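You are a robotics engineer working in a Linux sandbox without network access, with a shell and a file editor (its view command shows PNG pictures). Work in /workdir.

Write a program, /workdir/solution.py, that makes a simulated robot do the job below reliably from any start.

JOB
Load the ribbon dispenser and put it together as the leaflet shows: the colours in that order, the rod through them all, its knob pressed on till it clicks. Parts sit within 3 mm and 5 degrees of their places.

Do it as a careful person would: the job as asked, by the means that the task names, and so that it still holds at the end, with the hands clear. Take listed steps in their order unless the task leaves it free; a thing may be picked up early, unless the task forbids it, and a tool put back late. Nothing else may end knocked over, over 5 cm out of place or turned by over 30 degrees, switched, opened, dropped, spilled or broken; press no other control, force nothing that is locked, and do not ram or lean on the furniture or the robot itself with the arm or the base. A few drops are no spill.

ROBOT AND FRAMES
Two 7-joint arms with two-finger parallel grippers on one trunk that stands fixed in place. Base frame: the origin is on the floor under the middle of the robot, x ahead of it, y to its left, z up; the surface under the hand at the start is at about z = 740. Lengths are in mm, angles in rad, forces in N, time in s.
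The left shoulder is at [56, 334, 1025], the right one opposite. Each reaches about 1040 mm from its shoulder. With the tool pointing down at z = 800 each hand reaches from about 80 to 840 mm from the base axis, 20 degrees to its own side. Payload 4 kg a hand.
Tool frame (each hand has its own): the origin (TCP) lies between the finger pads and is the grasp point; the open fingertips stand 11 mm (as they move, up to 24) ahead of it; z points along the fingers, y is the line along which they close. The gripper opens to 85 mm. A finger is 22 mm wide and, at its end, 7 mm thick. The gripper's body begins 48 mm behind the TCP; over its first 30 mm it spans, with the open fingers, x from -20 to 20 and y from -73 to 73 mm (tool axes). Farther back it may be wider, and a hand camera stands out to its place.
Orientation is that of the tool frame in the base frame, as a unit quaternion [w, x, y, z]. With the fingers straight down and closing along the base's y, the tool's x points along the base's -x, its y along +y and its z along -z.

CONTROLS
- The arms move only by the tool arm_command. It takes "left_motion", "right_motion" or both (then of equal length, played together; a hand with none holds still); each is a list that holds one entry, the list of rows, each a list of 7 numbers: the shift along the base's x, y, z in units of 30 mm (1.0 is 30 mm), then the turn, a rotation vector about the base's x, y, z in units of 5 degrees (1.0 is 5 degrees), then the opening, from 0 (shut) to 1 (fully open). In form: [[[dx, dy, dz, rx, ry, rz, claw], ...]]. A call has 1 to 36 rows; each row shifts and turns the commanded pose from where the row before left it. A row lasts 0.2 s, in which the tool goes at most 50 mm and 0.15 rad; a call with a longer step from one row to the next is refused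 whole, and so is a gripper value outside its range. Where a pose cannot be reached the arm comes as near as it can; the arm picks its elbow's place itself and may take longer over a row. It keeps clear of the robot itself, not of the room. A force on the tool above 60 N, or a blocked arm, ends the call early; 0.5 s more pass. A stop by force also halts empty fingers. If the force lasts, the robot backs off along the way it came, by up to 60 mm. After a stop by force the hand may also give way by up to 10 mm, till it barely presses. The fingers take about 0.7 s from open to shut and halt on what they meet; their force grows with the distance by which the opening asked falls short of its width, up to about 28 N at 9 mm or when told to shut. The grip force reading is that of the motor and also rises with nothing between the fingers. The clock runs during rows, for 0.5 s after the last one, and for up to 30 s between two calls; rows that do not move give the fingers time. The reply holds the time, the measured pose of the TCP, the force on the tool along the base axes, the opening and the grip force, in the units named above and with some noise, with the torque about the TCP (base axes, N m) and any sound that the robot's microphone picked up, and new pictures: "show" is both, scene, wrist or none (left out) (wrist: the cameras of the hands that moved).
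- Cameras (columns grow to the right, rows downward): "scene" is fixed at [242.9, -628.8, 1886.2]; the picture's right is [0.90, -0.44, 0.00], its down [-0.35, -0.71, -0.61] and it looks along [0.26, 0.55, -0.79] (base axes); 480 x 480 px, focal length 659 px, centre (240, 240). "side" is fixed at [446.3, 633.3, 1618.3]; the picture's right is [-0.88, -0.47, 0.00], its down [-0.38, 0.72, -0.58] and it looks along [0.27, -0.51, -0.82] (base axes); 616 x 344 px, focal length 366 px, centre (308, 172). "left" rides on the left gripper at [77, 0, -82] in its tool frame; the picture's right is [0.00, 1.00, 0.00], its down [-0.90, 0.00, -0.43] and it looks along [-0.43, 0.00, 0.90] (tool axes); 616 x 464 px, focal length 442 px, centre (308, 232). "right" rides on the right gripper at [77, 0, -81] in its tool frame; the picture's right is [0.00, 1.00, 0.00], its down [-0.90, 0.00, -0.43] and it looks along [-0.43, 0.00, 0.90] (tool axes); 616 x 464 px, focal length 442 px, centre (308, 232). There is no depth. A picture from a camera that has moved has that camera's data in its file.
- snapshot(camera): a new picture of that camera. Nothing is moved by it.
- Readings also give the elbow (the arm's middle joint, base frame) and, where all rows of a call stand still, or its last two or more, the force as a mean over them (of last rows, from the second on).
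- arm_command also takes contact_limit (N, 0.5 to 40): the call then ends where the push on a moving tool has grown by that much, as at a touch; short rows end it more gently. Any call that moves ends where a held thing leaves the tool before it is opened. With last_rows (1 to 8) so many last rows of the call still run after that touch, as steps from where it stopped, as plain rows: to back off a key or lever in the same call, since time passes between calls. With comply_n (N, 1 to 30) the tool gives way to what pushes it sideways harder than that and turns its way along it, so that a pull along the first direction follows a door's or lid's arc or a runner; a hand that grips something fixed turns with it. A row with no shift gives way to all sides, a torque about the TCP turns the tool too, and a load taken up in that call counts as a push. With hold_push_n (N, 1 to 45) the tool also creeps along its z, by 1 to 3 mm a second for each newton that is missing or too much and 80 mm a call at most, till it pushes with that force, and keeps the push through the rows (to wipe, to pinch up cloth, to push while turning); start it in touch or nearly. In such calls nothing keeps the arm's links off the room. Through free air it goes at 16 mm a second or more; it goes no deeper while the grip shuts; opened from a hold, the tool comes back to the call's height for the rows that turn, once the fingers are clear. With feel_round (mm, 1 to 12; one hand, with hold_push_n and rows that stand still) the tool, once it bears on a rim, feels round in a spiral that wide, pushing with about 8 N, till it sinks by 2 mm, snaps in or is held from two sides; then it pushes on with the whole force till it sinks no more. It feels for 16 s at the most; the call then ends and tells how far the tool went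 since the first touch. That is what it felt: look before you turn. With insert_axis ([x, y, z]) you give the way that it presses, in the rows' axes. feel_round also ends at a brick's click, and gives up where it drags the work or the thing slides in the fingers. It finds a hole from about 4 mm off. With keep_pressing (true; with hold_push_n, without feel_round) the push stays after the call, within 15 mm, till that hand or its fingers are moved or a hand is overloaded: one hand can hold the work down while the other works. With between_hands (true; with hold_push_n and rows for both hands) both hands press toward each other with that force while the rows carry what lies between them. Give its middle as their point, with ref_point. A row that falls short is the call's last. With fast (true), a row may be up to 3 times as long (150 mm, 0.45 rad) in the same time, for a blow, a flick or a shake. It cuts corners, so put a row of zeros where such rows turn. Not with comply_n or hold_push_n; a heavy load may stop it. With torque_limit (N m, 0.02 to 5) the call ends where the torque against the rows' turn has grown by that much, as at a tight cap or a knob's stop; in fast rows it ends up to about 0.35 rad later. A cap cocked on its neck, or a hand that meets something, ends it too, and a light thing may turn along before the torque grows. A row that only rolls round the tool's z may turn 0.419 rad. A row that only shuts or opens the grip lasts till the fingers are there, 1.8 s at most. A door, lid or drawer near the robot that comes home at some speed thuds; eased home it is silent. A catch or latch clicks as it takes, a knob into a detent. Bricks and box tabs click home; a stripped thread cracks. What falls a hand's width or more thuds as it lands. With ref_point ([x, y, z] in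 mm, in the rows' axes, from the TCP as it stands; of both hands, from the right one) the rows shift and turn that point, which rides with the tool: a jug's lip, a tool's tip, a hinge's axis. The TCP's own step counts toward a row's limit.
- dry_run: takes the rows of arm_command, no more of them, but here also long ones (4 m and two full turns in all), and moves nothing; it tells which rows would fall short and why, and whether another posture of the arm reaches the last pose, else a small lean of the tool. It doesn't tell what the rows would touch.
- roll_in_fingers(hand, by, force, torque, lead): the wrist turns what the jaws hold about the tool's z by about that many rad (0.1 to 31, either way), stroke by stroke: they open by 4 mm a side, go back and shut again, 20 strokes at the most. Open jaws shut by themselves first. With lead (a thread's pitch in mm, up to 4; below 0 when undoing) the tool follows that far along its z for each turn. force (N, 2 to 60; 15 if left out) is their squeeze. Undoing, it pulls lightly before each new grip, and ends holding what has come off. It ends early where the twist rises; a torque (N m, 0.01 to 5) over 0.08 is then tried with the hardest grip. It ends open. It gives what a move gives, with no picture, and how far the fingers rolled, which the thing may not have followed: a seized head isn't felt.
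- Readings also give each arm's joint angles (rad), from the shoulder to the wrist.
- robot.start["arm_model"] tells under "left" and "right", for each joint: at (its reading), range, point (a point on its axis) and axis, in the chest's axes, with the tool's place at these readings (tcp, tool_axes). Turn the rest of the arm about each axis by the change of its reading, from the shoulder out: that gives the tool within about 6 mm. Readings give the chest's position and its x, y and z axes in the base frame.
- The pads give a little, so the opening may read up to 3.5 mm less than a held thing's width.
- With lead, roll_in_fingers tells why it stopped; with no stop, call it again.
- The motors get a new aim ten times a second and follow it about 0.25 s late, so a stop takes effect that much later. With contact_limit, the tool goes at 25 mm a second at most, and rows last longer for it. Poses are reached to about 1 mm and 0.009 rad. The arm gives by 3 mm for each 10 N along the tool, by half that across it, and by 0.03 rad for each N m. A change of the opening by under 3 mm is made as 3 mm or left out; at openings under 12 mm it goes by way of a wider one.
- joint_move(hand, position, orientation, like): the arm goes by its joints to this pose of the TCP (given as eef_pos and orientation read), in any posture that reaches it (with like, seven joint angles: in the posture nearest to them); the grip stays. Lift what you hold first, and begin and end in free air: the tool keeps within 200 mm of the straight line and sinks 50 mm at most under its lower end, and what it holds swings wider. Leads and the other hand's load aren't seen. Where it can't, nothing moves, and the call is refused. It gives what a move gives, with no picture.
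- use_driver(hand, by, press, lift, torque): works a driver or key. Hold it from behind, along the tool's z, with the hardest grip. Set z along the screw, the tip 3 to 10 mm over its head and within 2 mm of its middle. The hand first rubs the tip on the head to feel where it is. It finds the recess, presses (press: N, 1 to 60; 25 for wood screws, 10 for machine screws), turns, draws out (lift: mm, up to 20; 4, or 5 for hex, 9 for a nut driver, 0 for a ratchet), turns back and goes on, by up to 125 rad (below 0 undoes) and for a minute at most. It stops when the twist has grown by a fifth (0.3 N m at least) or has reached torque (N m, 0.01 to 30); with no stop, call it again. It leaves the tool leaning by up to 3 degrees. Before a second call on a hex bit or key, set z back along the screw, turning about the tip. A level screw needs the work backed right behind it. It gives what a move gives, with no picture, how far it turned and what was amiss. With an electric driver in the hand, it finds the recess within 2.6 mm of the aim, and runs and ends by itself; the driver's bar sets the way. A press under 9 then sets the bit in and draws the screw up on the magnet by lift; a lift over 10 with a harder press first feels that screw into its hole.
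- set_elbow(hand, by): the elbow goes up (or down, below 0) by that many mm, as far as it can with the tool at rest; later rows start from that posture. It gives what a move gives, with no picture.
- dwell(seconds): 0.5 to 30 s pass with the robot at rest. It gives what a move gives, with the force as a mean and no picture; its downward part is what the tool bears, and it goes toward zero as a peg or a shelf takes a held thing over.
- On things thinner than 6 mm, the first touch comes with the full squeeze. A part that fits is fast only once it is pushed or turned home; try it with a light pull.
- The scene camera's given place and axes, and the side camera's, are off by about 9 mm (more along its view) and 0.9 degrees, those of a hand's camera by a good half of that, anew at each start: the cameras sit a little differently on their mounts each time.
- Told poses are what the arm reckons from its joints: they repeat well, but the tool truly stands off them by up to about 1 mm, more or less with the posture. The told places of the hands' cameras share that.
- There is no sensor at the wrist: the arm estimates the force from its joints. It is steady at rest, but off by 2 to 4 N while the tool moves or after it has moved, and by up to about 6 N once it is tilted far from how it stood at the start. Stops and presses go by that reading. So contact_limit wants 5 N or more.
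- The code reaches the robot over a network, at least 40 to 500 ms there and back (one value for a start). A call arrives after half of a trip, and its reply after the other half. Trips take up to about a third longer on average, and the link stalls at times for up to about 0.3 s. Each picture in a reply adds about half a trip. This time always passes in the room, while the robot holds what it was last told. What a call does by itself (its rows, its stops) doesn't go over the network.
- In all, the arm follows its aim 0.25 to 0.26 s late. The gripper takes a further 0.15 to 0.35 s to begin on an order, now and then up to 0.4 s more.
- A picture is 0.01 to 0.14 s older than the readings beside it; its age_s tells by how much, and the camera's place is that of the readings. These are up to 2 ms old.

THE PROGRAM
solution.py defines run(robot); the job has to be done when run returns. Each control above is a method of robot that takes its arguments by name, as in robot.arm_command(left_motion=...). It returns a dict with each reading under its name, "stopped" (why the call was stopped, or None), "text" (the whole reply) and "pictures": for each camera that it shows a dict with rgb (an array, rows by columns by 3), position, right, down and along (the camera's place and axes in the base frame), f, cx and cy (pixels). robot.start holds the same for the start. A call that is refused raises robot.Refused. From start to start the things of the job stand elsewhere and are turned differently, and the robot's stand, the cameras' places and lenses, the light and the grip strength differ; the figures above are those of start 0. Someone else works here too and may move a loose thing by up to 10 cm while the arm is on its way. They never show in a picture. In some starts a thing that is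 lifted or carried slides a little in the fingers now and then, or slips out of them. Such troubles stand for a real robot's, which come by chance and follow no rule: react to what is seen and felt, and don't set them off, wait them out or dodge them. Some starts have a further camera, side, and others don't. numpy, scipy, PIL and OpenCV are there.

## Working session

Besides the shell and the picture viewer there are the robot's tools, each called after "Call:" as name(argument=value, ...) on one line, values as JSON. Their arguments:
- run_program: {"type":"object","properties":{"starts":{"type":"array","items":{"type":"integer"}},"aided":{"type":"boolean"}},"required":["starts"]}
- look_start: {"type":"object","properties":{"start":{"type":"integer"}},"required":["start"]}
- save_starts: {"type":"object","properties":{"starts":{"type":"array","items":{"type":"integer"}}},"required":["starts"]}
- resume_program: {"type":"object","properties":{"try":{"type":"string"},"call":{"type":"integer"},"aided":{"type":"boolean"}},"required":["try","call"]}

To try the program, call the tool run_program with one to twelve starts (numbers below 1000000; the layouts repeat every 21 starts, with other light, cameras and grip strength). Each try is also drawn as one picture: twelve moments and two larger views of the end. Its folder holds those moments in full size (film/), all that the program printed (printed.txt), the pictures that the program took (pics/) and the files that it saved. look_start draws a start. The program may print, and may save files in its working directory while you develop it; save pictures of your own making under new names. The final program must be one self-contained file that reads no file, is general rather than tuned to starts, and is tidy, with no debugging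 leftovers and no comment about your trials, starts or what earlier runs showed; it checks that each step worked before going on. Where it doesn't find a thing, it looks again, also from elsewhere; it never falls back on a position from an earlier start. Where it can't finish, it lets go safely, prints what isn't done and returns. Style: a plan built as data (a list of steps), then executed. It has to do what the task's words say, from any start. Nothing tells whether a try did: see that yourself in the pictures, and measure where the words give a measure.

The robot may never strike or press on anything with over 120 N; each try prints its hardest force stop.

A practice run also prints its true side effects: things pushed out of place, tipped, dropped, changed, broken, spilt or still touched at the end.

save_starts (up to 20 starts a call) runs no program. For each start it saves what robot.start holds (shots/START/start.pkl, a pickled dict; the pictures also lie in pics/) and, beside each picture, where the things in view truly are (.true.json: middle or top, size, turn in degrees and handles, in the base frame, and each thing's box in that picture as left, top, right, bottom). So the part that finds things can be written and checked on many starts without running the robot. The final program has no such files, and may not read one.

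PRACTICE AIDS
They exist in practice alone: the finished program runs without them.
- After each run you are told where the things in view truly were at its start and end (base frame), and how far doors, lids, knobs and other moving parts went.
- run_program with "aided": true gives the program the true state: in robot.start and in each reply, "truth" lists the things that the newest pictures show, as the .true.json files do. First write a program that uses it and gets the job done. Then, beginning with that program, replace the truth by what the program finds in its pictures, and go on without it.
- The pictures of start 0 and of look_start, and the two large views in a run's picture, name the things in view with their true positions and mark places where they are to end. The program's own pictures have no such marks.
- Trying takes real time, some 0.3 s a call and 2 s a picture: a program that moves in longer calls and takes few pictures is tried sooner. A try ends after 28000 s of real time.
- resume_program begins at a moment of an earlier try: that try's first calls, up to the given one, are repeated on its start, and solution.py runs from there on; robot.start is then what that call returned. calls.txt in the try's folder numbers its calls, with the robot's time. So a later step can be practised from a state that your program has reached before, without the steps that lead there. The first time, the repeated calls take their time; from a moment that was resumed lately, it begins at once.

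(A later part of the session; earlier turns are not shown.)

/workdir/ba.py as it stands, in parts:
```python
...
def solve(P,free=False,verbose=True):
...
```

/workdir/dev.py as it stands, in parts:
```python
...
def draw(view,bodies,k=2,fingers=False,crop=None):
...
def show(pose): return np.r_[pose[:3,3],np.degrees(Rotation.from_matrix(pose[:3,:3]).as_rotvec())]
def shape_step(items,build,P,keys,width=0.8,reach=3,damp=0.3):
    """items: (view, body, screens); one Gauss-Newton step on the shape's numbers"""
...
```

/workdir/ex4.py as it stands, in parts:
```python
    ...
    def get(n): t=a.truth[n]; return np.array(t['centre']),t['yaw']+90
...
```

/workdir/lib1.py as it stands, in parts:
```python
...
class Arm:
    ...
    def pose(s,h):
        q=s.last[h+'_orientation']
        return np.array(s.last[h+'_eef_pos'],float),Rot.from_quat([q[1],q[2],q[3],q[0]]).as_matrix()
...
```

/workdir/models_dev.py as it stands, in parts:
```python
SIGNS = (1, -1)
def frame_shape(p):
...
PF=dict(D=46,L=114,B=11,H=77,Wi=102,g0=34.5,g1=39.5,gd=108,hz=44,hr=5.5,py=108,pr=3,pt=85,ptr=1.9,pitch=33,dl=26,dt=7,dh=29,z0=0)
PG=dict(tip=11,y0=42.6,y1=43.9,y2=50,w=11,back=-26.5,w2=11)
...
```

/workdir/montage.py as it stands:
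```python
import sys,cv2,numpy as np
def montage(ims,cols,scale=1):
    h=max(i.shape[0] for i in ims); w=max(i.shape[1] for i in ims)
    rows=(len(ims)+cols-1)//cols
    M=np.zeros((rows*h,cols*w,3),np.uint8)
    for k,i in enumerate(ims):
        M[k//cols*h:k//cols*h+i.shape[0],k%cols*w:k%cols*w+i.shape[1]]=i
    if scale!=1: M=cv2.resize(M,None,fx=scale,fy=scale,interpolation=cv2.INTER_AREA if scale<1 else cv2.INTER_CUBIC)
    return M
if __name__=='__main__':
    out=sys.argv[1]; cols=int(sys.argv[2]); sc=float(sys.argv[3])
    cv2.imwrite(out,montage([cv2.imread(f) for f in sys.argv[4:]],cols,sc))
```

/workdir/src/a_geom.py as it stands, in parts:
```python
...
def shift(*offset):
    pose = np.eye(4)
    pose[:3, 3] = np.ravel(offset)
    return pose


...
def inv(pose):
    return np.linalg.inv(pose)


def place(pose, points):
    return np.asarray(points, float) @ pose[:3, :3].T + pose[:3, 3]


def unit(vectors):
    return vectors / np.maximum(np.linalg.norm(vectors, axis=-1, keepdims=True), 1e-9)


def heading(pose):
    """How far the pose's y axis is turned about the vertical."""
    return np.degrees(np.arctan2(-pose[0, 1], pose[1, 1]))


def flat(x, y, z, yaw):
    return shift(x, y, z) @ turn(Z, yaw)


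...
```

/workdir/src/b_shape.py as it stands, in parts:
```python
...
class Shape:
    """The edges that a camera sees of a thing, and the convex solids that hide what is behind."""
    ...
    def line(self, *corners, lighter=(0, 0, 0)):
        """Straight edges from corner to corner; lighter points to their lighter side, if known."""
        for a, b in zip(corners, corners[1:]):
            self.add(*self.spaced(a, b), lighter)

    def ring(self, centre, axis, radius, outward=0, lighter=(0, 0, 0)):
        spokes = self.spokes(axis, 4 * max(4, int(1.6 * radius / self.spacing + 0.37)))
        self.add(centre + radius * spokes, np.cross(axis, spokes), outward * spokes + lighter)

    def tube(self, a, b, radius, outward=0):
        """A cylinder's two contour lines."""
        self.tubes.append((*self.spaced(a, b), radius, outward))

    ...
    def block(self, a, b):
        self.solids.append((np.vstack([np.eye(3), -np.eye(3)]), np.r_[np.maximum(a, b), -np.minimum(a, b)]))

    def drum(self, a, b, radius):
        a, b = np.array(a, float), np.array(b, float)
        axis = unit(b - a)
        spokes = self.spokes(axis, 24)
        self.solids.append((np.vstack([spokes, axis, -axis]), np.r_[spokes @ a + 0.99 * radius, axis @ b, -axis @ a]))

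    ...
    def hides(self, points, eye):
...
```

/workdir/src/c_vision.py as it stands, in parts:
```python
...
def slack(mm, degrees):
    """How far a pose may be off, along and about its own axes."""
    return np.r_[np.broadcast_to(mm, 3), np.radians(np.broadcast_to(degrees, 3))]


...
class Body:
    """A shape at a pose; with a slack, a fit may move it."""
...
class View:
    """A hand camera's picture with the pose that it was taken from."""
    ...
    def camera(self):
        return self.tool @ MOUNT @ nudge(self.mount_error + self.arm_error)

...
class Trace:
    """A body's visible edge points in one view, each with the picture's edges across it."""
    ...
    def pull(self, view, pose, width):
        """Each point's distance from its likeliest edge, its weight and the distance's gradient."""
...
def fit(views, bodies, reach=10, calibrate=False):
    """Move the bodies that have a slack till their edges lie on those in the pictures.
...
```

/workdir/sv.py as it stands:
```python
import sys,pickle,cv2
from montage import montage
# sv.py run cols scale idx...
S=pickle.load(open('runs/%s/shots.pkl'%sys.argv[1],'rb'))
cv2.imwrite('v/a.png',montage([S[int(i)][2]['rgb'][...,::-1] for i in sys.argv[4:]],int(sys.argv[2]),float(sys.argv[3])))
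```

View /workdir/v/a.png

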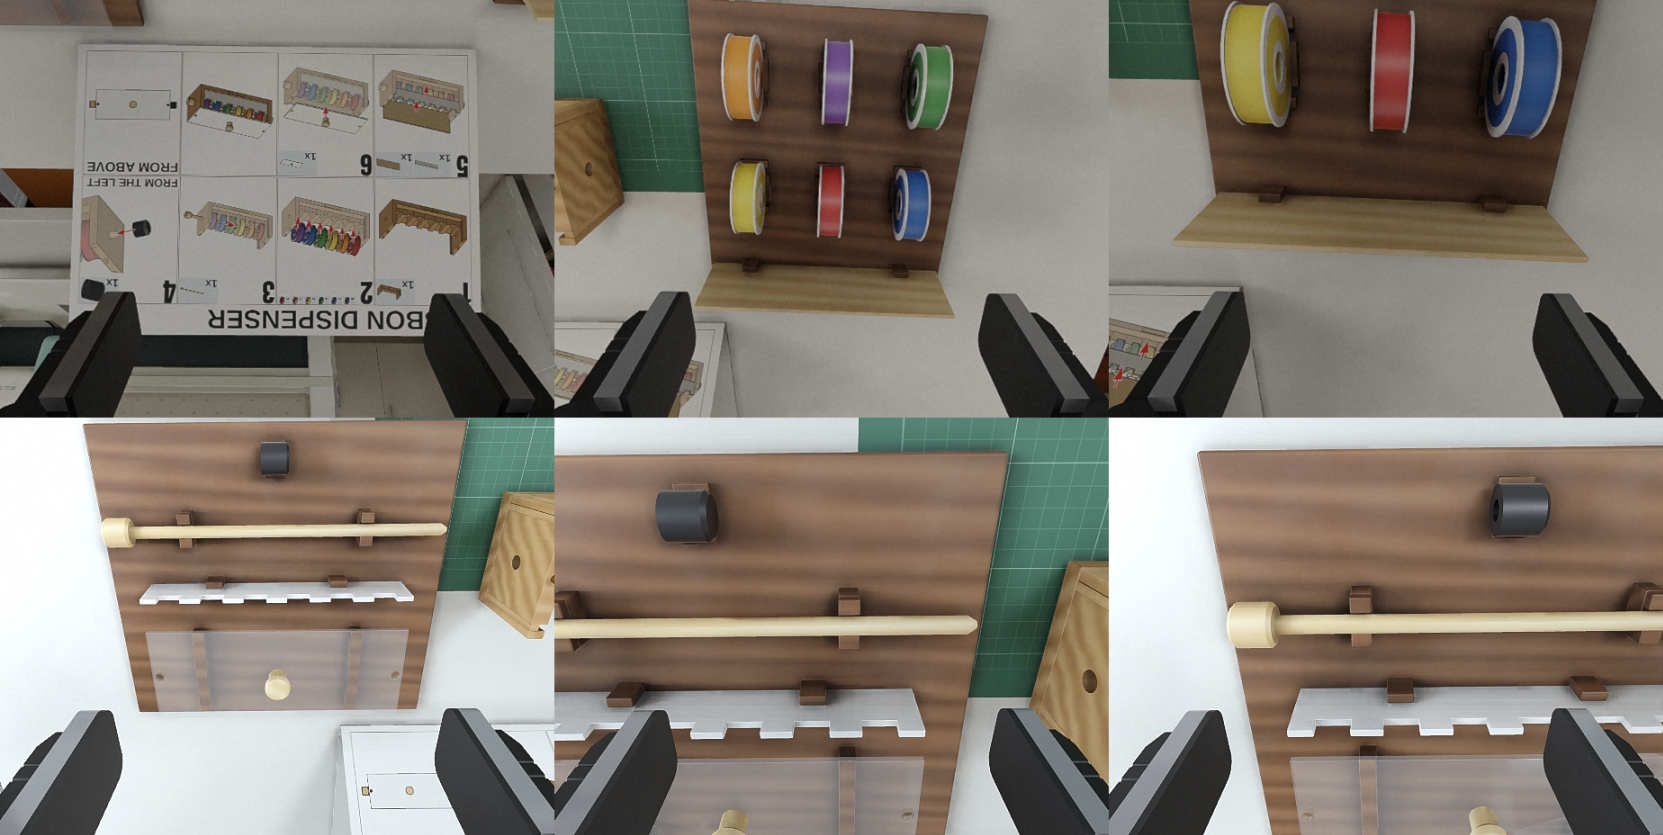

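```bash
cd /workdir; python - <<'E'
import json,cv2,numpy as np
from montage import montage
t=json.load(open('shots/0/pics/000_scene.true.json')); print(type(t)); 
L=t if isinstance(t,list) else t.get('things',t)
for x in L: print(x)
E
```

```text
<class 'dict'>
{'name': 'dispenser frame', 'centre': [683.0, 108.0, 782.0], 'size': [228.0, 92.0, 85.0], 'yaw': -94.0, 'tilt': 0, 'foot_top_z': [740.0, 825.0], 'box': [235, 180, 319, 293]}
{'name': 'ribbon reel', 'centre': [710.0, 387.0, 777.0], 'size': [57.0, 57.0, 18.0], 'yaw': 169.0, 'tilt': 90, 'foot_top_z': [748.0, 805.0], 'box': [218, 136, 243, 159]}
{'name': 'ribbon reel', 'centre': [607.0, 341.0, 777.0], 'size': [57.0, 57.0, 18.0], 'yaw': 169.0, 'tilt': 90, 'foot_top_z': [748.0, 805.0], 'box': [185, 162, 212, 185]}
{'name': 'ribbon reel', 'centre': [697.0, 323.0, 777.0], 'size': [57.0, 57.0, 18.0], 'yaw': 169.0, 'tilt': 90, 'foot_top_z': [748.0, 805.0], 'box': [224, 155, 250, 178]}
{'name': 'ribbon reel', 'centre': [632.0, 469.0, 777.0], 'size': [57.0, 57.0, 18.0], 'yaw': 169.0, 'tilt': 90, 'foot_top_z': [748.0, 805.0], 'box': [174, 124, 199, 147]}
{'name': 'ribbon reel', 'centre': [722.0, 451.0, 777.0], 'size': [57.0, 57.0, 18.0], 'yaw': 169.0, 'tilt': 90, 'foot_top_z': [748.0, 805.0], 'box': [211, 117, 236, 140]}
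{'name': 'ribbon reel', 'centre': [619.0, 405.0, 777.0], 'size': [57.0, 57.0, 18.0], 'yaw': 169.0, 'tilt': 90, 'foot_top_z': [748.0, 805.0], 'box': [179, 142, 205, 166]}
{'name': 'back panel', 'centre': [791.0, 371.0, 781.0], 'size': [213.0, 4.0, 66.0], 'yaw': -101.0, 'tilt': 0, 'foot_top_z': [748.0, 813.0], 'box': [251, 101, 278, 182]}
{'name': 'notched guide', 'centre': [705.0, -192.0, 766.0], 'size': [213.0, 4.0, 36.0], 'yaw': -93.0, 'tilt': 0, 'foot_top_z': [748.0, 784.0], 'box': [330, 298, 388, 400]}
{'name': 'reel rod', 'centre': [656.0, -189.0, 764.0], 'size': [22.0, 22.0, 261.0], 'yaw': -3.0, 'tilt': 90, 'foot_top_z': [752.0, 777.0], 'box': [303, 302, 373, 421]}
{'name': 'dispenser lid', 'centre': [788.0, -196.0, 773.0], 'size': [228.0, 92.0, 26.0], 'yaw': -93.0, 'tilt': 0, 'foot_top_z': [760.0, 786.0], 'box': [346, 282, 445, 393]}
{'name': 'end knob', 'centre': [605.0, -186.0, 759.0], 'size': [22.0, 22.0, 20.0], 'yaw': 177.0, 'tilt': 90, 'foot_top_z': [748.0, 770.0], 'box': [303, 360, 318, 375]}
{'name': 'reel rack', 'centre': [693.0, 390.0, 752.0], 'size': [220.0, 250.0, 24.0], 'yaw': -101.0, 'tilt': 0, 'foot_top_z': [740.0, 764.0], 'box': [168, 120, 286, 202]}
```

```bash
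cd /workdir; python - <<'E'
from dev import *
S=pickle.load(open('runs/003_start13/shots.pkl','rb'))
S4=pickle.load(open('runs/004_start8/shots.pkl','rb'))
PG.update(tip=11.7,y1=45.2,y2=50.5,w=9.7,w2=10.5,back=-25)
ims=[]
for s in (S[15],S4[21]):
    v=View(s[2],85,np.zeros(6)); im=draw(v,[],3.5,True,(0,300,190,464)); ims.append(im)
cv2.imwrite('v/a.png',montage(ims,2))
print([ (i,s[0],s[3][s[1]+'_opening']) for i,s in enumerate(S4)])
E
```

```text
Traceback (most recent call last):
  File "<stdin>", line 9, in <module>
KeyError: 'left_opening'
```

View /workdir/v/a.png

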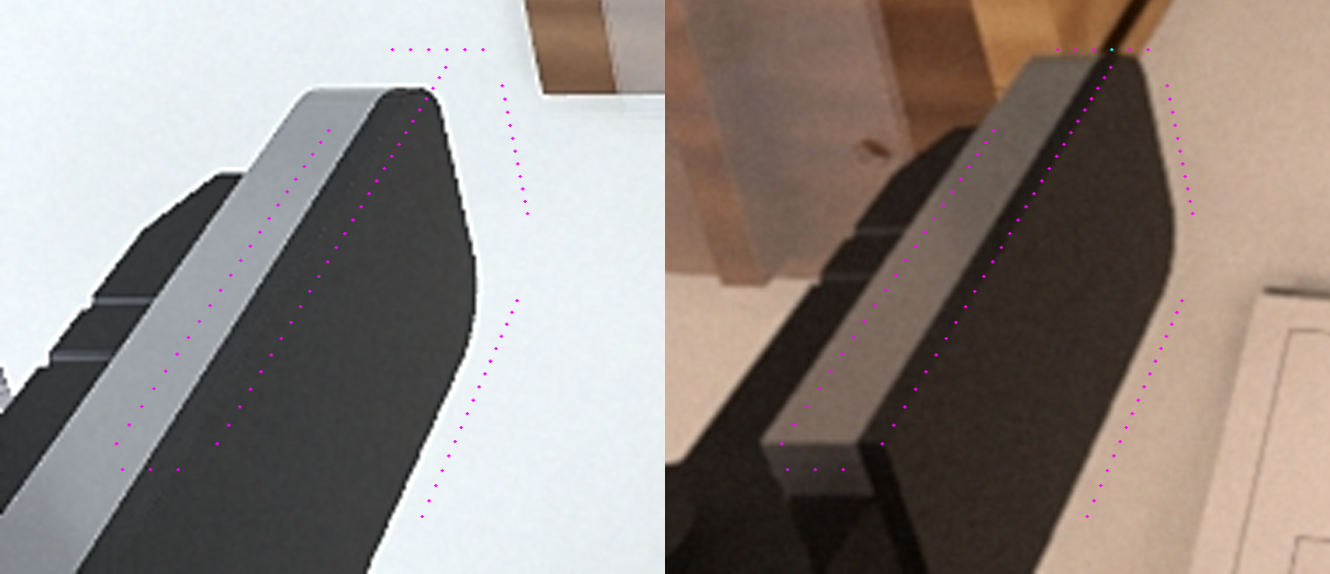

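```bash
cd /workdir; cat > f1.py <<'E'
from dev import *
import dev,time
PF.update(D=45.9,L=113.9,B=11.1,H=77,Wi=102.1,hz=40.1,hr=5.15,pr=2.9,pt=84.2,ptr=1.8,pitch=33.9,dl=26.7,dt=7.05,dh=28.5)
def fd(opening,p):
    s=Shape(1.2); d=(opening-85)/2
    z=np.interp(opening,[0,9,25,38,51,68,85],[13.3,13,11.8,10.3,8.2,4.6,0])
    y0,y1,y2,w,tip,back=p['y0']+d,p['y1']+d,p['y2']+d,p['w'],p['tip']+z,p['back']+z
    for e in SIGNS:
        s.block((-w-.5,e*(y0-.7),-60),(w+.5,e*(y2+.7),tip+.7)); s.block((-13,e*y2,-60),(13,e*(y2+8),tip-5)); s.block((-18,e*y2,-60),(18,e*(y2+40),tip-32))
        s.line((w,e*y1,7+z),(w,e*y1,z-23),lighter=e*Y)
        s.line((w,e*y2,z-3),(w,e*y2,z-23),lighter=-e*Y)
        s.line((w,e*(y1+.5),back),(w,e*(y2-.5),back),lighter=Z)
        s.line((6,e*y0,tip),(-6,e*y0,tip),lighter=Z)
        s.line((-p['w2'],e*y0,6+z),(-p['w2'],e*y0,z-14),lighter=-X)
        s.line((w,e*(y0+1),p['top']+z),(w,e*(y2-1),p['top']+z),lighter=Z)
    return s
PG=dict(tip=11.5,y0=42.6,y1=44.3,y2=49.3,w=10.5,back=-24.5,w2=10.5,top=10.5)
def nof(o):
    s=fd(o,PG); s.points=s.points[:0]; s.tangents=s.tangents[:0]; s.lighter=s.lighter[:0]; return s
if __name__=='__main__':
    dev.finger_shape=nof
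    S=pickle.load(open('runs/005_start2/shots.pkl','rb'))
    S4=pickle.load(open('runs/004_start8/shots.pkl','rb'))
    sets=[]
    todo=[(S,range(5,17),[-2,-3.5,4,0,.008,-.007],flat(450,-1,740,0)),(S,range(17,29),[5.7,5.8,-4.5,.007,.01,.01],flat(450,-1,740,0)),(S4,range(21,31),[3.9,-.3,.9,0,-.009,.007],flat(636,54,740,3))]
    for k in (1,4,5,7):
        SS=pickle.load(open('runs/006_start%d/shots.pkl'%k,'rb')); t=[t for t in SS[7][4] if t['name']=='dispenser frame'][0]
        todo.append((SS,range(7,10),np.zeros(6),flat(*t['centre'][:2],740,t['yaw']+90)))
    for SS,rng,m0,F in todo:
        V=[View(SS[i][2],85,np.array(m0,float)) for i in rng]
        B=Body(frame_shape(PF),F,slack([2,2,.1],[.03,.03,1]))
        for r in (22,14,8,3):
            B.pose=F; fit(V,[B],r,True)
        print(show(B.pose),B.seen,round(B.match,2),V[0].mount_error[:3],np.degrees(V[0].mount_error[3:])); sets.append((V,B))
    dev.finger_shape=lambda o:fd(o,PG)
    for it in range(12):
        shape_step([(v,v.fingers,[]) for V,B in sets for v in V[:3]],lambda p:fd(85,p),PG,list(PG),width=4 if it<6 else 1.5,reach=10,damp=3)
    print(PG)
    for it in range(25):
        for V,B in sets:
            B.pose=flat(B.pose[0,3],B.pose[1,3],740,heading(B.pose)); fit(V,[B],3,True)
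        shape_step([(v,v.fingers,[]) for V,B in sets for v in V],lambda p:fd(85,p),PG,list(PG),width=1,reach=5,damp=3)
        if it%8==0: print(PG)
    for V,B in sets: print(show(B.pose),B.seen,round(B.match,2),V[0].mount_error[:3],np.degrees(V[0].mount_error[3:]))
    cv2.imwrite('v/a.png',montage([draw(sets[k][0][0],[],2.2,True,(0,300,616,464)) for k in (0,2,4)],1))
E
python f1.py
```

```text
[449.5   -0.73 740.02   0.     0.02   0.04] 10297 0.94 [-2.04 -4.87  6.17] [-0.29  0.47 -0.06]
[449.98  -0.43 740.02  -0.02   0.02   0.05] 9836 0.93 [ 7.57  4.15 -4.31] [0.09 0.16 0.29]
[635.73  53.56 740.    -0.     0.05   3.21] 8988 0.91 [ 3.37 -1.23 -2.22] [-0.36 -0.37  0.37]
[506.84  20.57 740.01  -0.    -0.     0.46] 2777 0.93 [ 3.08  1.6  -3.63] [-0.4  -0.54  0.  ]
[558.02  19.5  740.01   0.01   0.01   0.3 ] 2937 0.9 [ 0.28 -5.78  7.74] [-0.15 -0.15  0.15]
[558.6   20.78 740.01   0.    -0.01  -0.11] 2757 0.97 [ 0.13  1.48 -0.66] [ 0.11 -0.12  0.2 ]
[506.5   20.35 740.01  -0.01   0.02  -0.05] 2687 0.97 [-2.34  1.26  9.53] [-0.38 -0.22  0.05]
{'tip': 11.393, 'y0': 42.28, 'y1': 43.857, 'y2': 48.945, 'w': 11.702, 'back': -25.599, 'w2': 9.912, 'top': 7.938}
{'tip': 11.563, 'y0': 42.374, 'y1': 43.819, 'y2': 48.918, 'w': 11.744, 'back': -25.622, 'w2': 10.092, 'top': 7.924}
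{'tip': 11.675, 'y0': 42.435, 'y1': 43.793, 'y2': 48.893, 'w': 11.777, 'back': -25.647, 'w2': 10.216, 'top': 7.976}
{'tip': 11.682, 'y0': 42.436, 'y1': 43.793, 'y2': 48.893, 'w': 11.775, 'back': -25.643, 'w2': 10.221, 'top': 7.982}
{'tip': 11.681, 'y0': 42.434, 'y1': 43.793, 'y2': 48.893, 'w': 11.773, 'back': -25.638, 'w2': 10.218, 'top': 7.986}
[449.51  -0.66 740.     0.01   0.02   0.02] 10242 0.94 [-2.01 -4.97  6.19] [-0.28  0.44 -0.04]
[450.    -0.4  739.97  -0.02   0.02   0.02] 9783 0.93 [ 7.51  4.18 -4.14] [0.12 0.17 0.34]
[635.73  53.81 740.08  -0.01   0.06   3.37] 8938 0.91 [ 3.57 -1.32 -2.64] [-0.34 -0.35  0.19]
[506.71  20.62 740.02   0.    -0.01   0.17] 2751 0.92 [ 3.47  2.14 -3.72] [-0.35 -0.65  0.28]
[558.1   19.54 739.99   0.02   0.01  -0.  ] 2949 0.9 [ 0.81 -6.08  8.03] [-0.17 -0.26  0.43]
[558.68  20.73 740.01   0.    -0.01  -0.1 ] 2743 0.97 [ 0.33  1.31 -0.72] [ 0.11 -0.12  0.18]
[506.46  20.37 740.04  -0.01   0.02  -0.03] 2668 0.97 [-2.37  1.41  9.21] [-0.36 -0.23  0.03]
```

View /workdir/v/a.png

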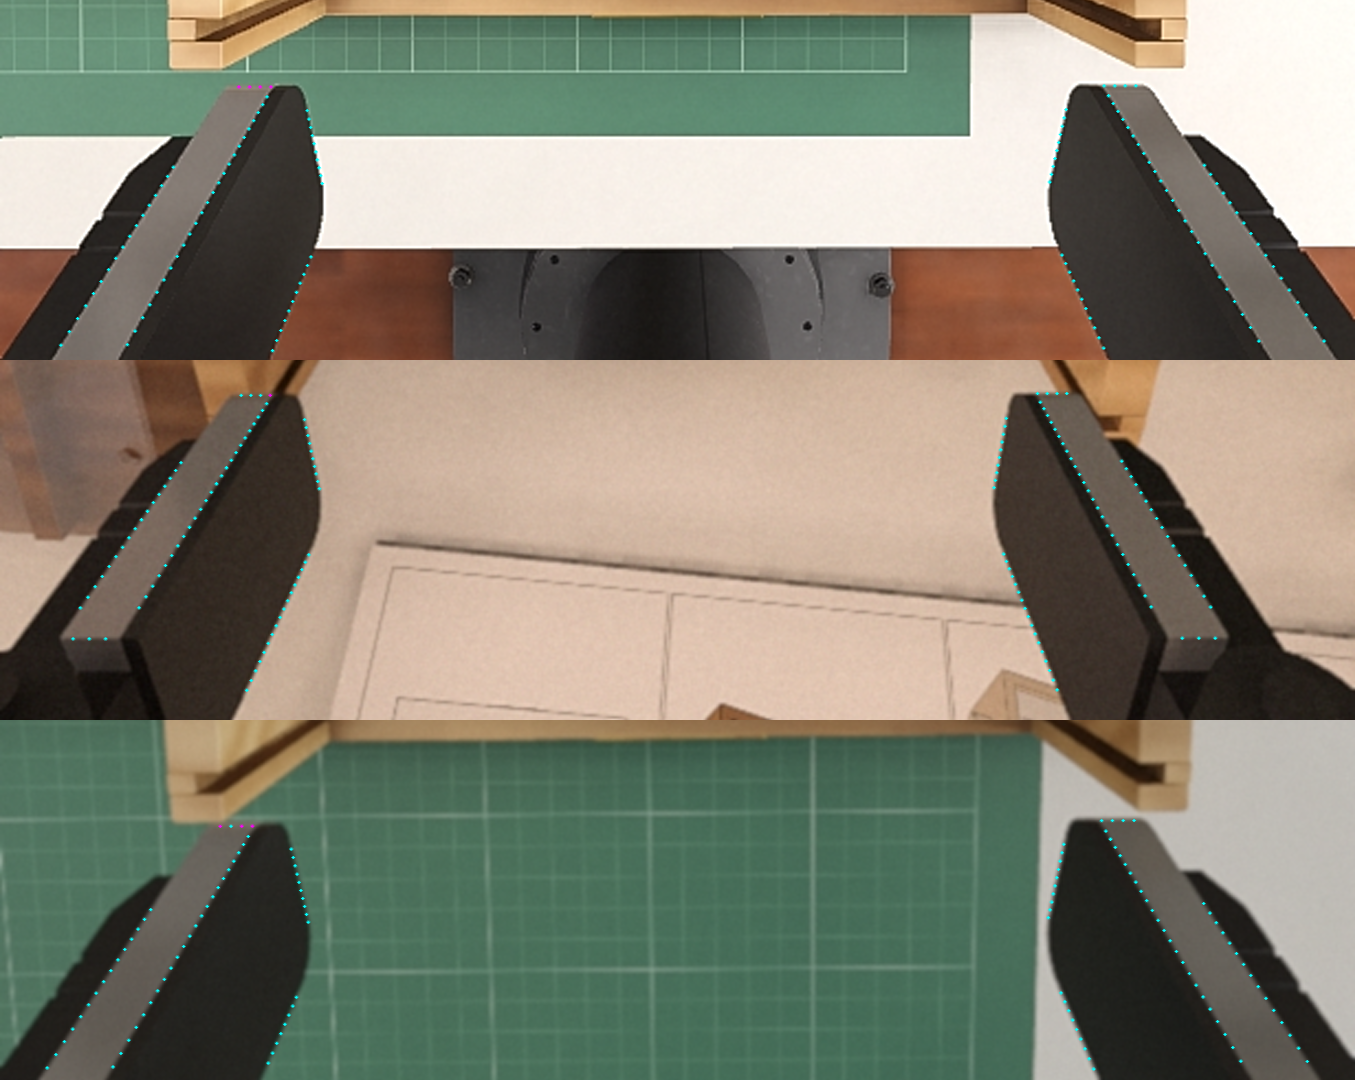

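```bash
cd /workdir; python sv.py 006_start1 3 0.85 10 11 24 27 31 35 39 22 25
```

```text
(no output)
```

View /workdir/v/a.png

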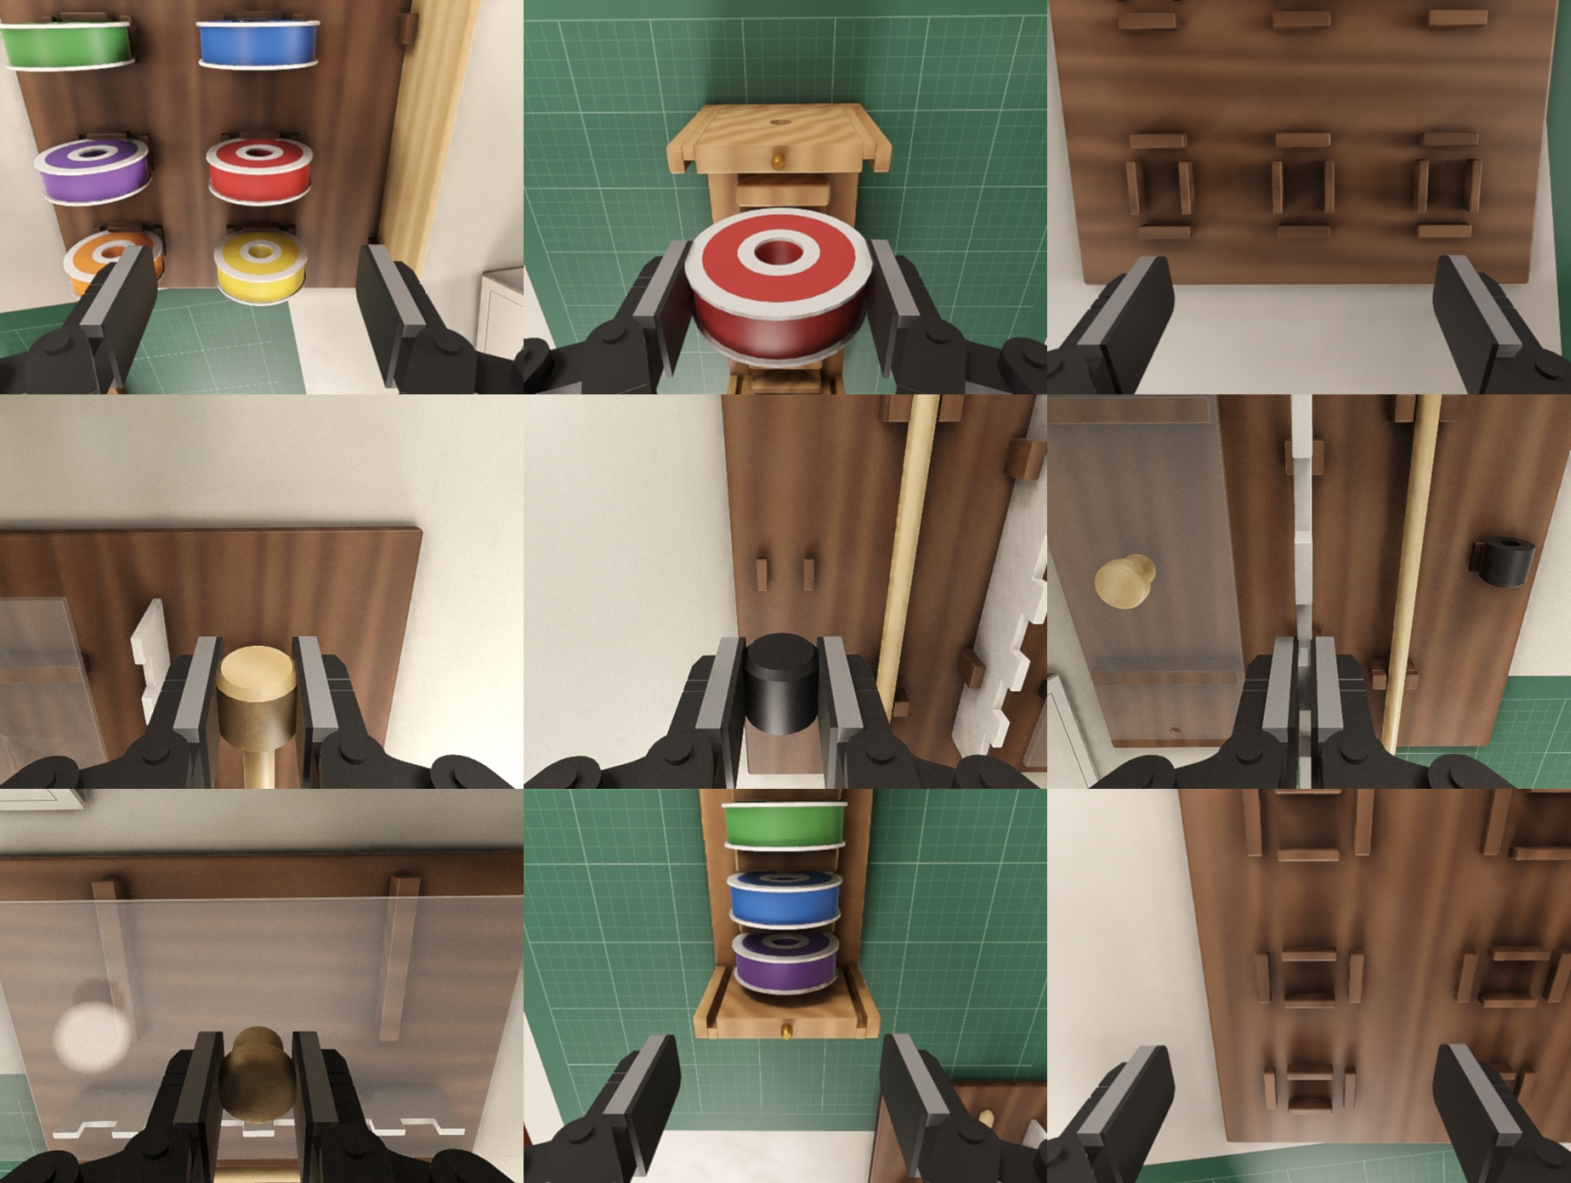

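```bash
cd /workdir; cat > src/d_search.py <<'E'
def edge_maps(view, blur):
    """How near each pixel is to an edge: 16 maps by the way it gets lighter, 8 by its direction alone.

    The values are centred so that chance, the picture's rim and the fingers count as nothing.
    """
    gx, gy = (cv2.Sobel(view.soft, cv2.CV_32F, k, 1 - k, scale=1 / 8) for k in (1, 0))
    maps = np.zeros((24, *gx.shape[:2]), np.float32)
    disc = cv2.getStructuringElement(cv2.MORPH_ELLIPSE, (2 * blur + 1,) * 2)
    for k, angle in enumerate(np.arange(8) * np.pi / 8):
        across, along = gx * np.cos(angle) + gy * np.sin(angle), gy * np.cos(angle) - gx * np.sin(angle)
        size = np.clip((np.linalg.norm(across, axis=2) - 1.5 * np.linalg.norm(along, axis=2) - 2) / 14, 0, 1)
        for at, side in ((k, across.sum(2) > 0), (k + 8, across.sum(2) <= 0)):
            maps[at] = cv2.GaussianBlur(cv2.dilate(np.float32(size * side), disc), (0, 0), 0.6 * blur)
        maps[k + 16] = np.maximum(maps[k], maps[k + 8])
    for layer in maps:
        layer -= 0.15 + 0.5 * cv2.blur(layer, (41, 41))
    maps[:, [0, -1], :] = maps[:, :, [0, -1]] = 0
    return maps


def search(views, shape, poses, shifts, blur=3, keep=4):
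    """The likeliest of the poses, each tried at each of the shifts; no two of them lie close together."""
    scores = np.zeros((len(poses), len(shifts)))
    for view in views:
        maps = edge_maps(view, blur)
        for row, pose in zip(scores, poses):
            eye = place(inv(pose), view.camera[:3, 3])
            outline = shape.outline(eye)
            shown = np.flatnonzero(~shape.hides(outline[0], eye))
            shown = shown[::1 + len(shown) // 160]
            points, tangents, lighter = (column[shown] for column in outline)
            start, ahead, aside = (view.pixels(place(pose, points + 0.1 * step)) for step in (0, tangents, lighter))
            across = unit(ahead - start)[:, ::-1] * [1, -1]
            side = np.sum(unit(aside - start) * across, 1)
            layers = np.round(np.arctan2(across[:, 1], across[:, 0]) * 8 / np.pi).astype(int)
            layers = np.where(abs(side) > 0.3, (layers + 8 * (side < 0)) % 16, 16 + layers % 8)
            pixels = view.pixels(place(pose, points) + shifts[:, None])
            pixels = np.clip(pixels + 0.5, 0, np.array(maps.shape[:0:-1]) - 1).astype(int)
            row += maps[layers, pixels[..., 1], pixels[..., 0]].mean(1)
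    spots = np.array([pose[:3, 3] for pose in poses])[:, None] + shifts
    found = []
    while len(found) < keep and scores.max() > -9:
        at = np.unravel_index(scores.argmax(), scores.shape)
        found.append(shift(shifts[at[1]]) @ poses[at[0]])
        search.scores.append(round(scores[at], 2))
        scores[np.linalg.norm(spots - spots[at], axis=2) < 15] = -9
    return found
search.scores = []


def grid(half_width, step, axes=(X, Y)):
    ticks = np.arange(-(half_width // step), half_width // step + 1) * step
    return np.stack(np.meshgrid(*[ticks] * len(axes)), -1).reshape(-1, len(axes)) @ np.array(axes)


def seat_camera(view):
    """Find how the camera sits on its hand from the open fingers in its picture."""
    fingers = view.fingers
    seen = search([view], fingers.shape, [fingers.pose], grid(12, 0.8, np.eye(3)), keep=1)[0]
    view.mount_error[:3] += (fingers.pose[:3, 3] - seen[:3, 3]) @ view.camera[:3, :3]
    fit([view], [], 6, calibrate=True)
E
cat > models_dev.py <<'E'
SIGNS = (1, -1)
def frame_shape(p):
    s = Shape()
    D,L,B,H,Wi,g0,g1,gd=p['D'],p['L'],p['B'],p['H'],p['Wi'],p['g0'],p['g1'],p['gd']
    s.block((-D,-L,0),(D,L,B))
    for e in SIGNS:
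        s.block((-g0,e*Wi,0),(g0,e*L,H)); s.block((-D,e*gd,0),(D,e*L,H))
        s.line((-D,e*L,H),(D,e*L,H)); s.line((-g0,e*Wi,H),(g0,e*Wi,H)); s.line((-D,e*L,p['z0']),(D,e*L,p['z0']))
        s.ring((0,e*L,p['hz']),Y,p['hr'],outward=1); s.ring((0,e*Wi,p['hz']),Y,p['hr'],outward=1)
        s.tube((0,e*p['py'],H+.5),(0,e*p['py'],H+5),p['pr']); s.ring((0,e*p['py'],H),Z,p['pr'],outward=1); s.drum((0,e*p['py'],H),(0,e*p['py'],H+6),p['pr'])
        s.ring((0,e*p['py'],p['pt']),Z,p['ptr'])
        s.line((e*D,-Wi,B),(e*D,Wi,B)); s.line((e*D,-L,p['z0']),(e*D,L,p['z0']))
        for f in SIGNS:
            s.block((f*g1,e*Wi,0),(f*D,e*L,H))
            s.line((f*D,e*L,0),(f*D,e*L,H),(f*D,e*Wi,H),(f*D,e*Wi,B)); s.line((f*D,e*Wi,H),(f*g1,e*Wi,H))
            s.line((f*g0,e*gd,H),(f*g0,e*Wi,H),(f*g0,e*Wi,B),lighter=-f*X)
            s.line((f*g1,e*gd,H),(f*g1,e*Wi,H),(f*g1,e*Wi,B),lighter=f*X)
            s.line((f*g0,e*gd,H),(f*g1,e*gd,H),lighter=e*Y)
    for k in range(-3,4):
        y=k*p['pitch']; a,t,h=p['dl'],p['dt'],p['dh']
        s.block((-a,max(y-t,-Wi),0),(a,min(y+t,Wi),h))
        for e in SIGNS:
            if abs(y+e*t)<Wi: s.line((-a+2,y+e*t,h),(a-2,y+e*t,h),lighter=-e*Y)
            if abs(k)<3: s.line((e*a,y-t+2,h),(e*a,y+t-2,h))
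    return s
PF=dict(D=45.9,L=113.9,B=11.1,H=77,Wi=102.1,g0=34.5,g1=39.5,gd=108,hz=40.1,hr=5.15,py=108,pr=2.9,pt=84.2,ptr=1.8,pitch=33.9,dl=26.7,dt=7.05,dh=28.5,z0=0)
PG=dict(tip=11.7,y0=42.45,y1=43.8,y2=48.9,w=11.8,back=-25.6,w2=10.2,top=8)
def finger_dev(opening,p):
    s=Shape(1.2); d=(opening-85)/2
    z=np.interp(opening,[0,9,25,38,51,68,85],[13.3,13,11.8,10.3,8.2,4.6,0])
    y0,y1,y2,w,tip,back=p['y0']+d,p['y1']+d,p['y2']+d,p['w'],p['tip']+z,p['back']+z
    for e in SIGNS:
        s.block((-11,e*(y0-.5),-60),(w+.5,e*(y2+.7),tip-1)); s.block((-13,e*y2,-60),(13,e*(y2+8),tip-9)); s.block((-18,e*y2,-60),(18,e*(y2+40),tip-32))
        s.line((w,e*y1,7+z),(w,e*y1,z-23),lighter=e*Y)
        s.line((w,e*y2,z-3),(w,e*y2,z-23),lighter=-e*Y)
        s.line((w,e*(y1+.5),back),(w,e*(y2-.5),back),lighter=Z)
        s.line((6,e*y0,tip),(-6,e*y0,tip),lighter=Z)
        s.line((-p['w2'],e*y0,6+z),(-p['w2'],e*y0,z-14),lighter=-X)
        s.line((w,e*(y0+1),p['top']+z),(w,e*(y2-1),p['top']+z),lighter=Z)
    return s
def finger_shape(opening): return finger_dev(opening,PG)
PR=dict(R=28.5,W=9,w=7.5,r=27,l1=24,l0=12,h=7)
def reel_shape(p):
    s=Shape()
    s.drum((0,-p['w'],0),(0,p['w'],0),p['r']); s.tube((0,-6,0),(0,6,0),p['r'])
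    for e in SIGNS:
        s.drum((0,e*p['w'],0),(0,e*p['W'],0),p['R'])
        s.ring((0,e*p['W'],0),Y,p['R'],outward=-1,lighter=-9*e*Y)
        s.ring((0,e*p['w'],0),Y,p['R'],lighter=e*Y) ; s.ring((0,e*p['w'],0),Y,p['r'],lighter=e*Y)
        s.ring((0,e*p['W'],0),Y,p['l1'],outward=1); s.ring((0,e*p['W'],0),Y,p['l0'],outward=-1); s.ring((0,e*p['W'],0),Y,p['h'],outward=1)
    return s
def slab(a,b,t):
    s=Shape(5); s.block((-a,-b,0),(a,b,t))
    for e in SIGNS:
        s.line((e*a,-b,t),(e*a,b,t),lighter=e*X); s.line((-a,e*b,t),(a,e*b,t),lighter=e*Y)
        s.line((e*a,-b,0),(e*a,b,0),lighter=e*X); s.line((-a,e*b,0),(a,e*b,0),lighter=e*Y)
    return s
PB=dict(a=130,b=140,t=8)
def board_shape(p): return slab(p['a'],p['b'],p['t'])
PK=dict(a=125,b=110,t=8)
def rack_shape(p): return slab(p['a'],p['b'],p['t'])
PD=dict(R=11,H=20,r=4.5,L=235,T=241,t=2,c=1.5)
def rod_shape(p):
    s=Shape(2)
    s.drum((0,-p['H']+1,0),(0,0,0),p['R']); s.drum((0,0,0),(0,p['L'],0),p['r'])
    s.tube((0,-16,0),(0,-2,0),p['R']); s.tube((0,2,0),(0,232,0),p['r'])
    s.ring((0,0,0),Y,p['R']); s.ring((0,-p['H'],0),Y,p['R']-p['c']); s.ring((0,p['T'],0),Y,p['t'])
    return s
E
cat > dev.py <<'E'
import pickle,sys,json,time
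import numpy as np
np.set_printoptions(suppress=True,linewidth=200,precision=2)
for f in ('src/a_geom.py','src/b_shape.py','models_dev.py','src/c_vision.py','src/d_search.py'): exec(open('/workdir/'+f).read())
exec(open('/workdir/devtools.py').read())
E
cat > devtools.py <<'E'
from montage import montage
def draw(view,bodies,k=2,fingers=False,crop=None,screens=()):
    im=cv2.resize(view.rgb[...,::-1].astype('uint8'),None,fx=k,fy=k,interpolation=cv2.INTER_CUBIC)
    for b in bodies+[view.fingers]*fingers:
        own=fingers and b not in bodies
        t=Trace(view,b,[] if own else bodies+list(screens)+[view.fingers],3)
        if not len(t.points): continue
        gap,w,_,_=t.pull(view,b.pose,0.8)
        for p,g,ww in zip(t.start,gap,w):
            cv2.circle(im,tuple((((p+.5)*k-.5)*16).astype(int).tolist()),16,(255,255,0) if abs(g)<1.1 and ww>0 else (255,0,255),-1,cv2.LINE_AA,4)
    if crop is not None:
        if len(crop)==3: u,v,h=crop; u=np.clip(u,h,616-h); v=np.clip(v,h,464-h); crop=(u-h,v-h,u+h,v+h)
        im=im[int(crop[1]*k):int(crop[3]*k),int(crop[0]*k):int(crop[2]*k)]
    return im
def show(pose): return np.r_[pose[:3,3],np.degrees(Rotation.from_matrix(pose[:3,:3]).as_rotvec())]
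def shape_step(items,build,P,keys,width=0.8,reach=3,damp=0.3):
    """items: (view, body, screens); one Gauss-Newton step on the shape's numbers"""
    alt=[build({**P,k:P[k]+1e-3}) for k in keys]; A=np.eye(len(keys))*damp; b=np.zeros(len(keys))
    for view,body,screens in items:
        t=Trace(view,body,screens,reach)
        if not len(t.points): continue
        gap,w,local,g=t.pull(view,body.pose,width); own=g@(inv(view.camera)@body.pose)[:3,:3]; eye=place(inv(body.pose),view.camera[:3,3])
        J=np.array([((a.outline(eye)[0][t.index]-t.points)*own).sum(1)/1e-3 for a in alt]).T
        A+=J.T*w@J; b+=J.T*w@gap
    for k,d in zip(keys,np.linalg.solve(A,b)): P[k]=round(float(P[k]-d),2)
def load(run): return pickle.load(open('/workdir/runs/%s/shots.pkl'%run,'rb'))
E
cat > f2.py <<'E'
from dev import *
for k in (1,4,5,7):
    S=load('006_start%d'%k)
    v=View(S[1][2],85,np.zeros(6)); t=time.time(); seat_camera(v); print(k,v.mount_error[:3],np.degrees(v.mount_error[3:]),search.scores[-1],round(time.time()-t,1))
for k in range(20):
    st=pickle.load(open('shots/%d/start.pkl'%k,'rb')); out=[]
    for h in ('left','right'):
        v=View(st['pictures'][h],85,np.zeros(6)); seat_camera(v); t=Trace(v,v.fingers,[],3); gap,w,_,_=t.pull(v,v.fingers.pose,.8)
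        out.append('%s %s %.2f %.2f'%(v.mount_error[:3].round(1),np.degrees(v.mount_error[3:]).round(1),search.scores[-1],np.mean((abs(gap)<1.1)&(w>0))))
    print(k,*out)
E
python f2.py
```

```text
1 [ 1.06 -1.13 -8.4 ] [-0.24  0.5  -1.94] 0.67 0.3
4 [ 0.26 -5.98  8.24] [-0.11 -0.06  0.27] 0.7 0.3
5 [ 0.12  1.29 -0.73] [ 0.13 -0.03  0.13] 0.71 0.3
7 [-2.53  1.54  9.81] [-0.27 -0.15 -0.01] 0.68 0.3
0 [ 3.7 -2.2 -8.1] [ 0.   0.2 -0.7] 0.66 0.95 [-7.2  1.   4.2] [-0.2 -0.2 -0.3] 0.63 0.97
1 [ 3.5  0.8 -0.6] [-0.2 -0.7  0.3] 0.62 0.78 [ 1.7  1.8 15. ] [-0.1 -0.2  0.3] 0.42 0.91
2 [-2.  -4.9  6.5] [-0.2  0.4 -0. ] 0.66 0.96 [ 7.4  4.2 -4.2] [0.1 0.3 0.4] 0.71 0.99
3 [-1.1 -2.8  9.2] [ 0.  -0.4 -0.7] 0.54 0.24 [0.6 1.5 1.6] [ 0.1 -0.4 -0.1] 0.68 0.95
4 [ 1.  -6.1  8.3] [-0.2 -0.4  0.5] 0.71 0.97 [ 6.3 -7.3 11. ] [-0.3  0.2  0. ] 0.39 0.61
5 [ 0.4  1.2 -0.7] [ 0.1 -0.1  0.2] 0.63 0.97 [-3.8  4.9 -0.9] [-0.2 -0.1  0.1] 0.68 0.97
6 [-0.4 -3.5 -9.8] [-0.3 -0.3  0.5] 0.72 0.99 [6.9 1.1 1.1] [-0.3  0.4  0.4] 0.68 0.95
7 [-2.4  1.5  9.8] [-0.3 -0.2 -0. ] 0.63 0.97 [ 0.8 -1.6 -7.6] [ 0.  -0.1 -0.4] 0.60 0.47
8 [ 0.4 -2.9  0.8] [-0.1 -0.5 -0.5] 0.72 1.00 [ 3.6 -1.2 -2.7] [-0.2 -0.4  0.2] 0.66 0.95
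9 [ 2.   0.9 -5.8] [0.  0.2 0.3] 0.67 0.99 [2.1 5.6 5.3] [-0.3 -0.1 -0.3] 0.67 0.95
10 [ 9.2 -7.9 -7.9] [0.1 0.1 0. ] 0.57 0.21 [0.1 3.4 7.8] [0.6 0.3 0.7] 0.65 0.94
11 [-4.  -1.  -1.1] [-0.4  0.6  0.1] 0.64 0.93 [-0.1 -2.4  7.1] [ 0.3  0.1 -0.4] 0.32 0.52
12 [ -0.1   1.9 -10.6] [ 0.  -0.2  0.3] 0.67 0.99 [-1.3  0.5  2.8] [-0.5  0.1 -0.4] 0.70 0.96
13 [-3.3 -1.8 -0. ] [ 0.4  0.6 -0.4] 0.66 0.96 [-0.4 -0.3 11.7] [-0.2  0.1  0.3] 0.71 0.97
14 [-2.5 -0.6 -5. ] [-0.3  0.  -0.3] 0.67 0.95 [3.8 5.5 3.7] [0.5 0.1 0.1] 0.71 0.97
15 [-2.6 -4.  -2.8] [-0.3 -0.2  0. ] 0.72 1.00 [-1.  -5.4 -3.8] [-0.2  0.   0.1] 0.71 0.95
16 [-0.4 -1.  -0.8] [-0.2  0.4 -0.3] 0.71 1.00 [ 0.2 -2.   2.9] [0.3 0.3 0.2] 0.71 0.96
17 [0.6 0.4 5.3] [ 0.1 -0.2 -0.3] 0.60 0.97 [ 4.6 -5.2 -6.3] [0.  0.5 0.6] 0.57 0.30
18 [-0.2  1.9 -1.7] [ 0.1 -0.3 -0.5] 0.70 0.98 [3.6 2.1 3.2] [ 0.1 -0.   0.4] 0.69 0.96
19 [2.7 0.5 6.7] [ 0.3 -0.1 -0.6] 0.63 0.99 [-2.5  1.6 -1.6] [0.2 0.1 0.3] 0.68 0.97
```

```bash
cd /workdir; cat > f3.py <<'E'
from dev import *
ims=[]
for k,h in ((1,'left'),(1,'right'),(3,'left'),(4,'right'),(7,'right'),(10,'left'),(11,'right'),(17,'right')):
    st=pickle.load(open('shots/%d/start.pkl'%k,'rb'))
    v=View(st['pictures'][h],85,np.zeros(6)); seat_camera(v); ims.append(draw(v,[],1.2,True,(0,290,616,464))); print(v.f,end=' ')
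cv2.imwrite('v/a.png',montage(ims,2))
E
python f3.py
```

```text
441.9 441.9 441.9 441.9 441.9 441.9 441.9 441.9 
```

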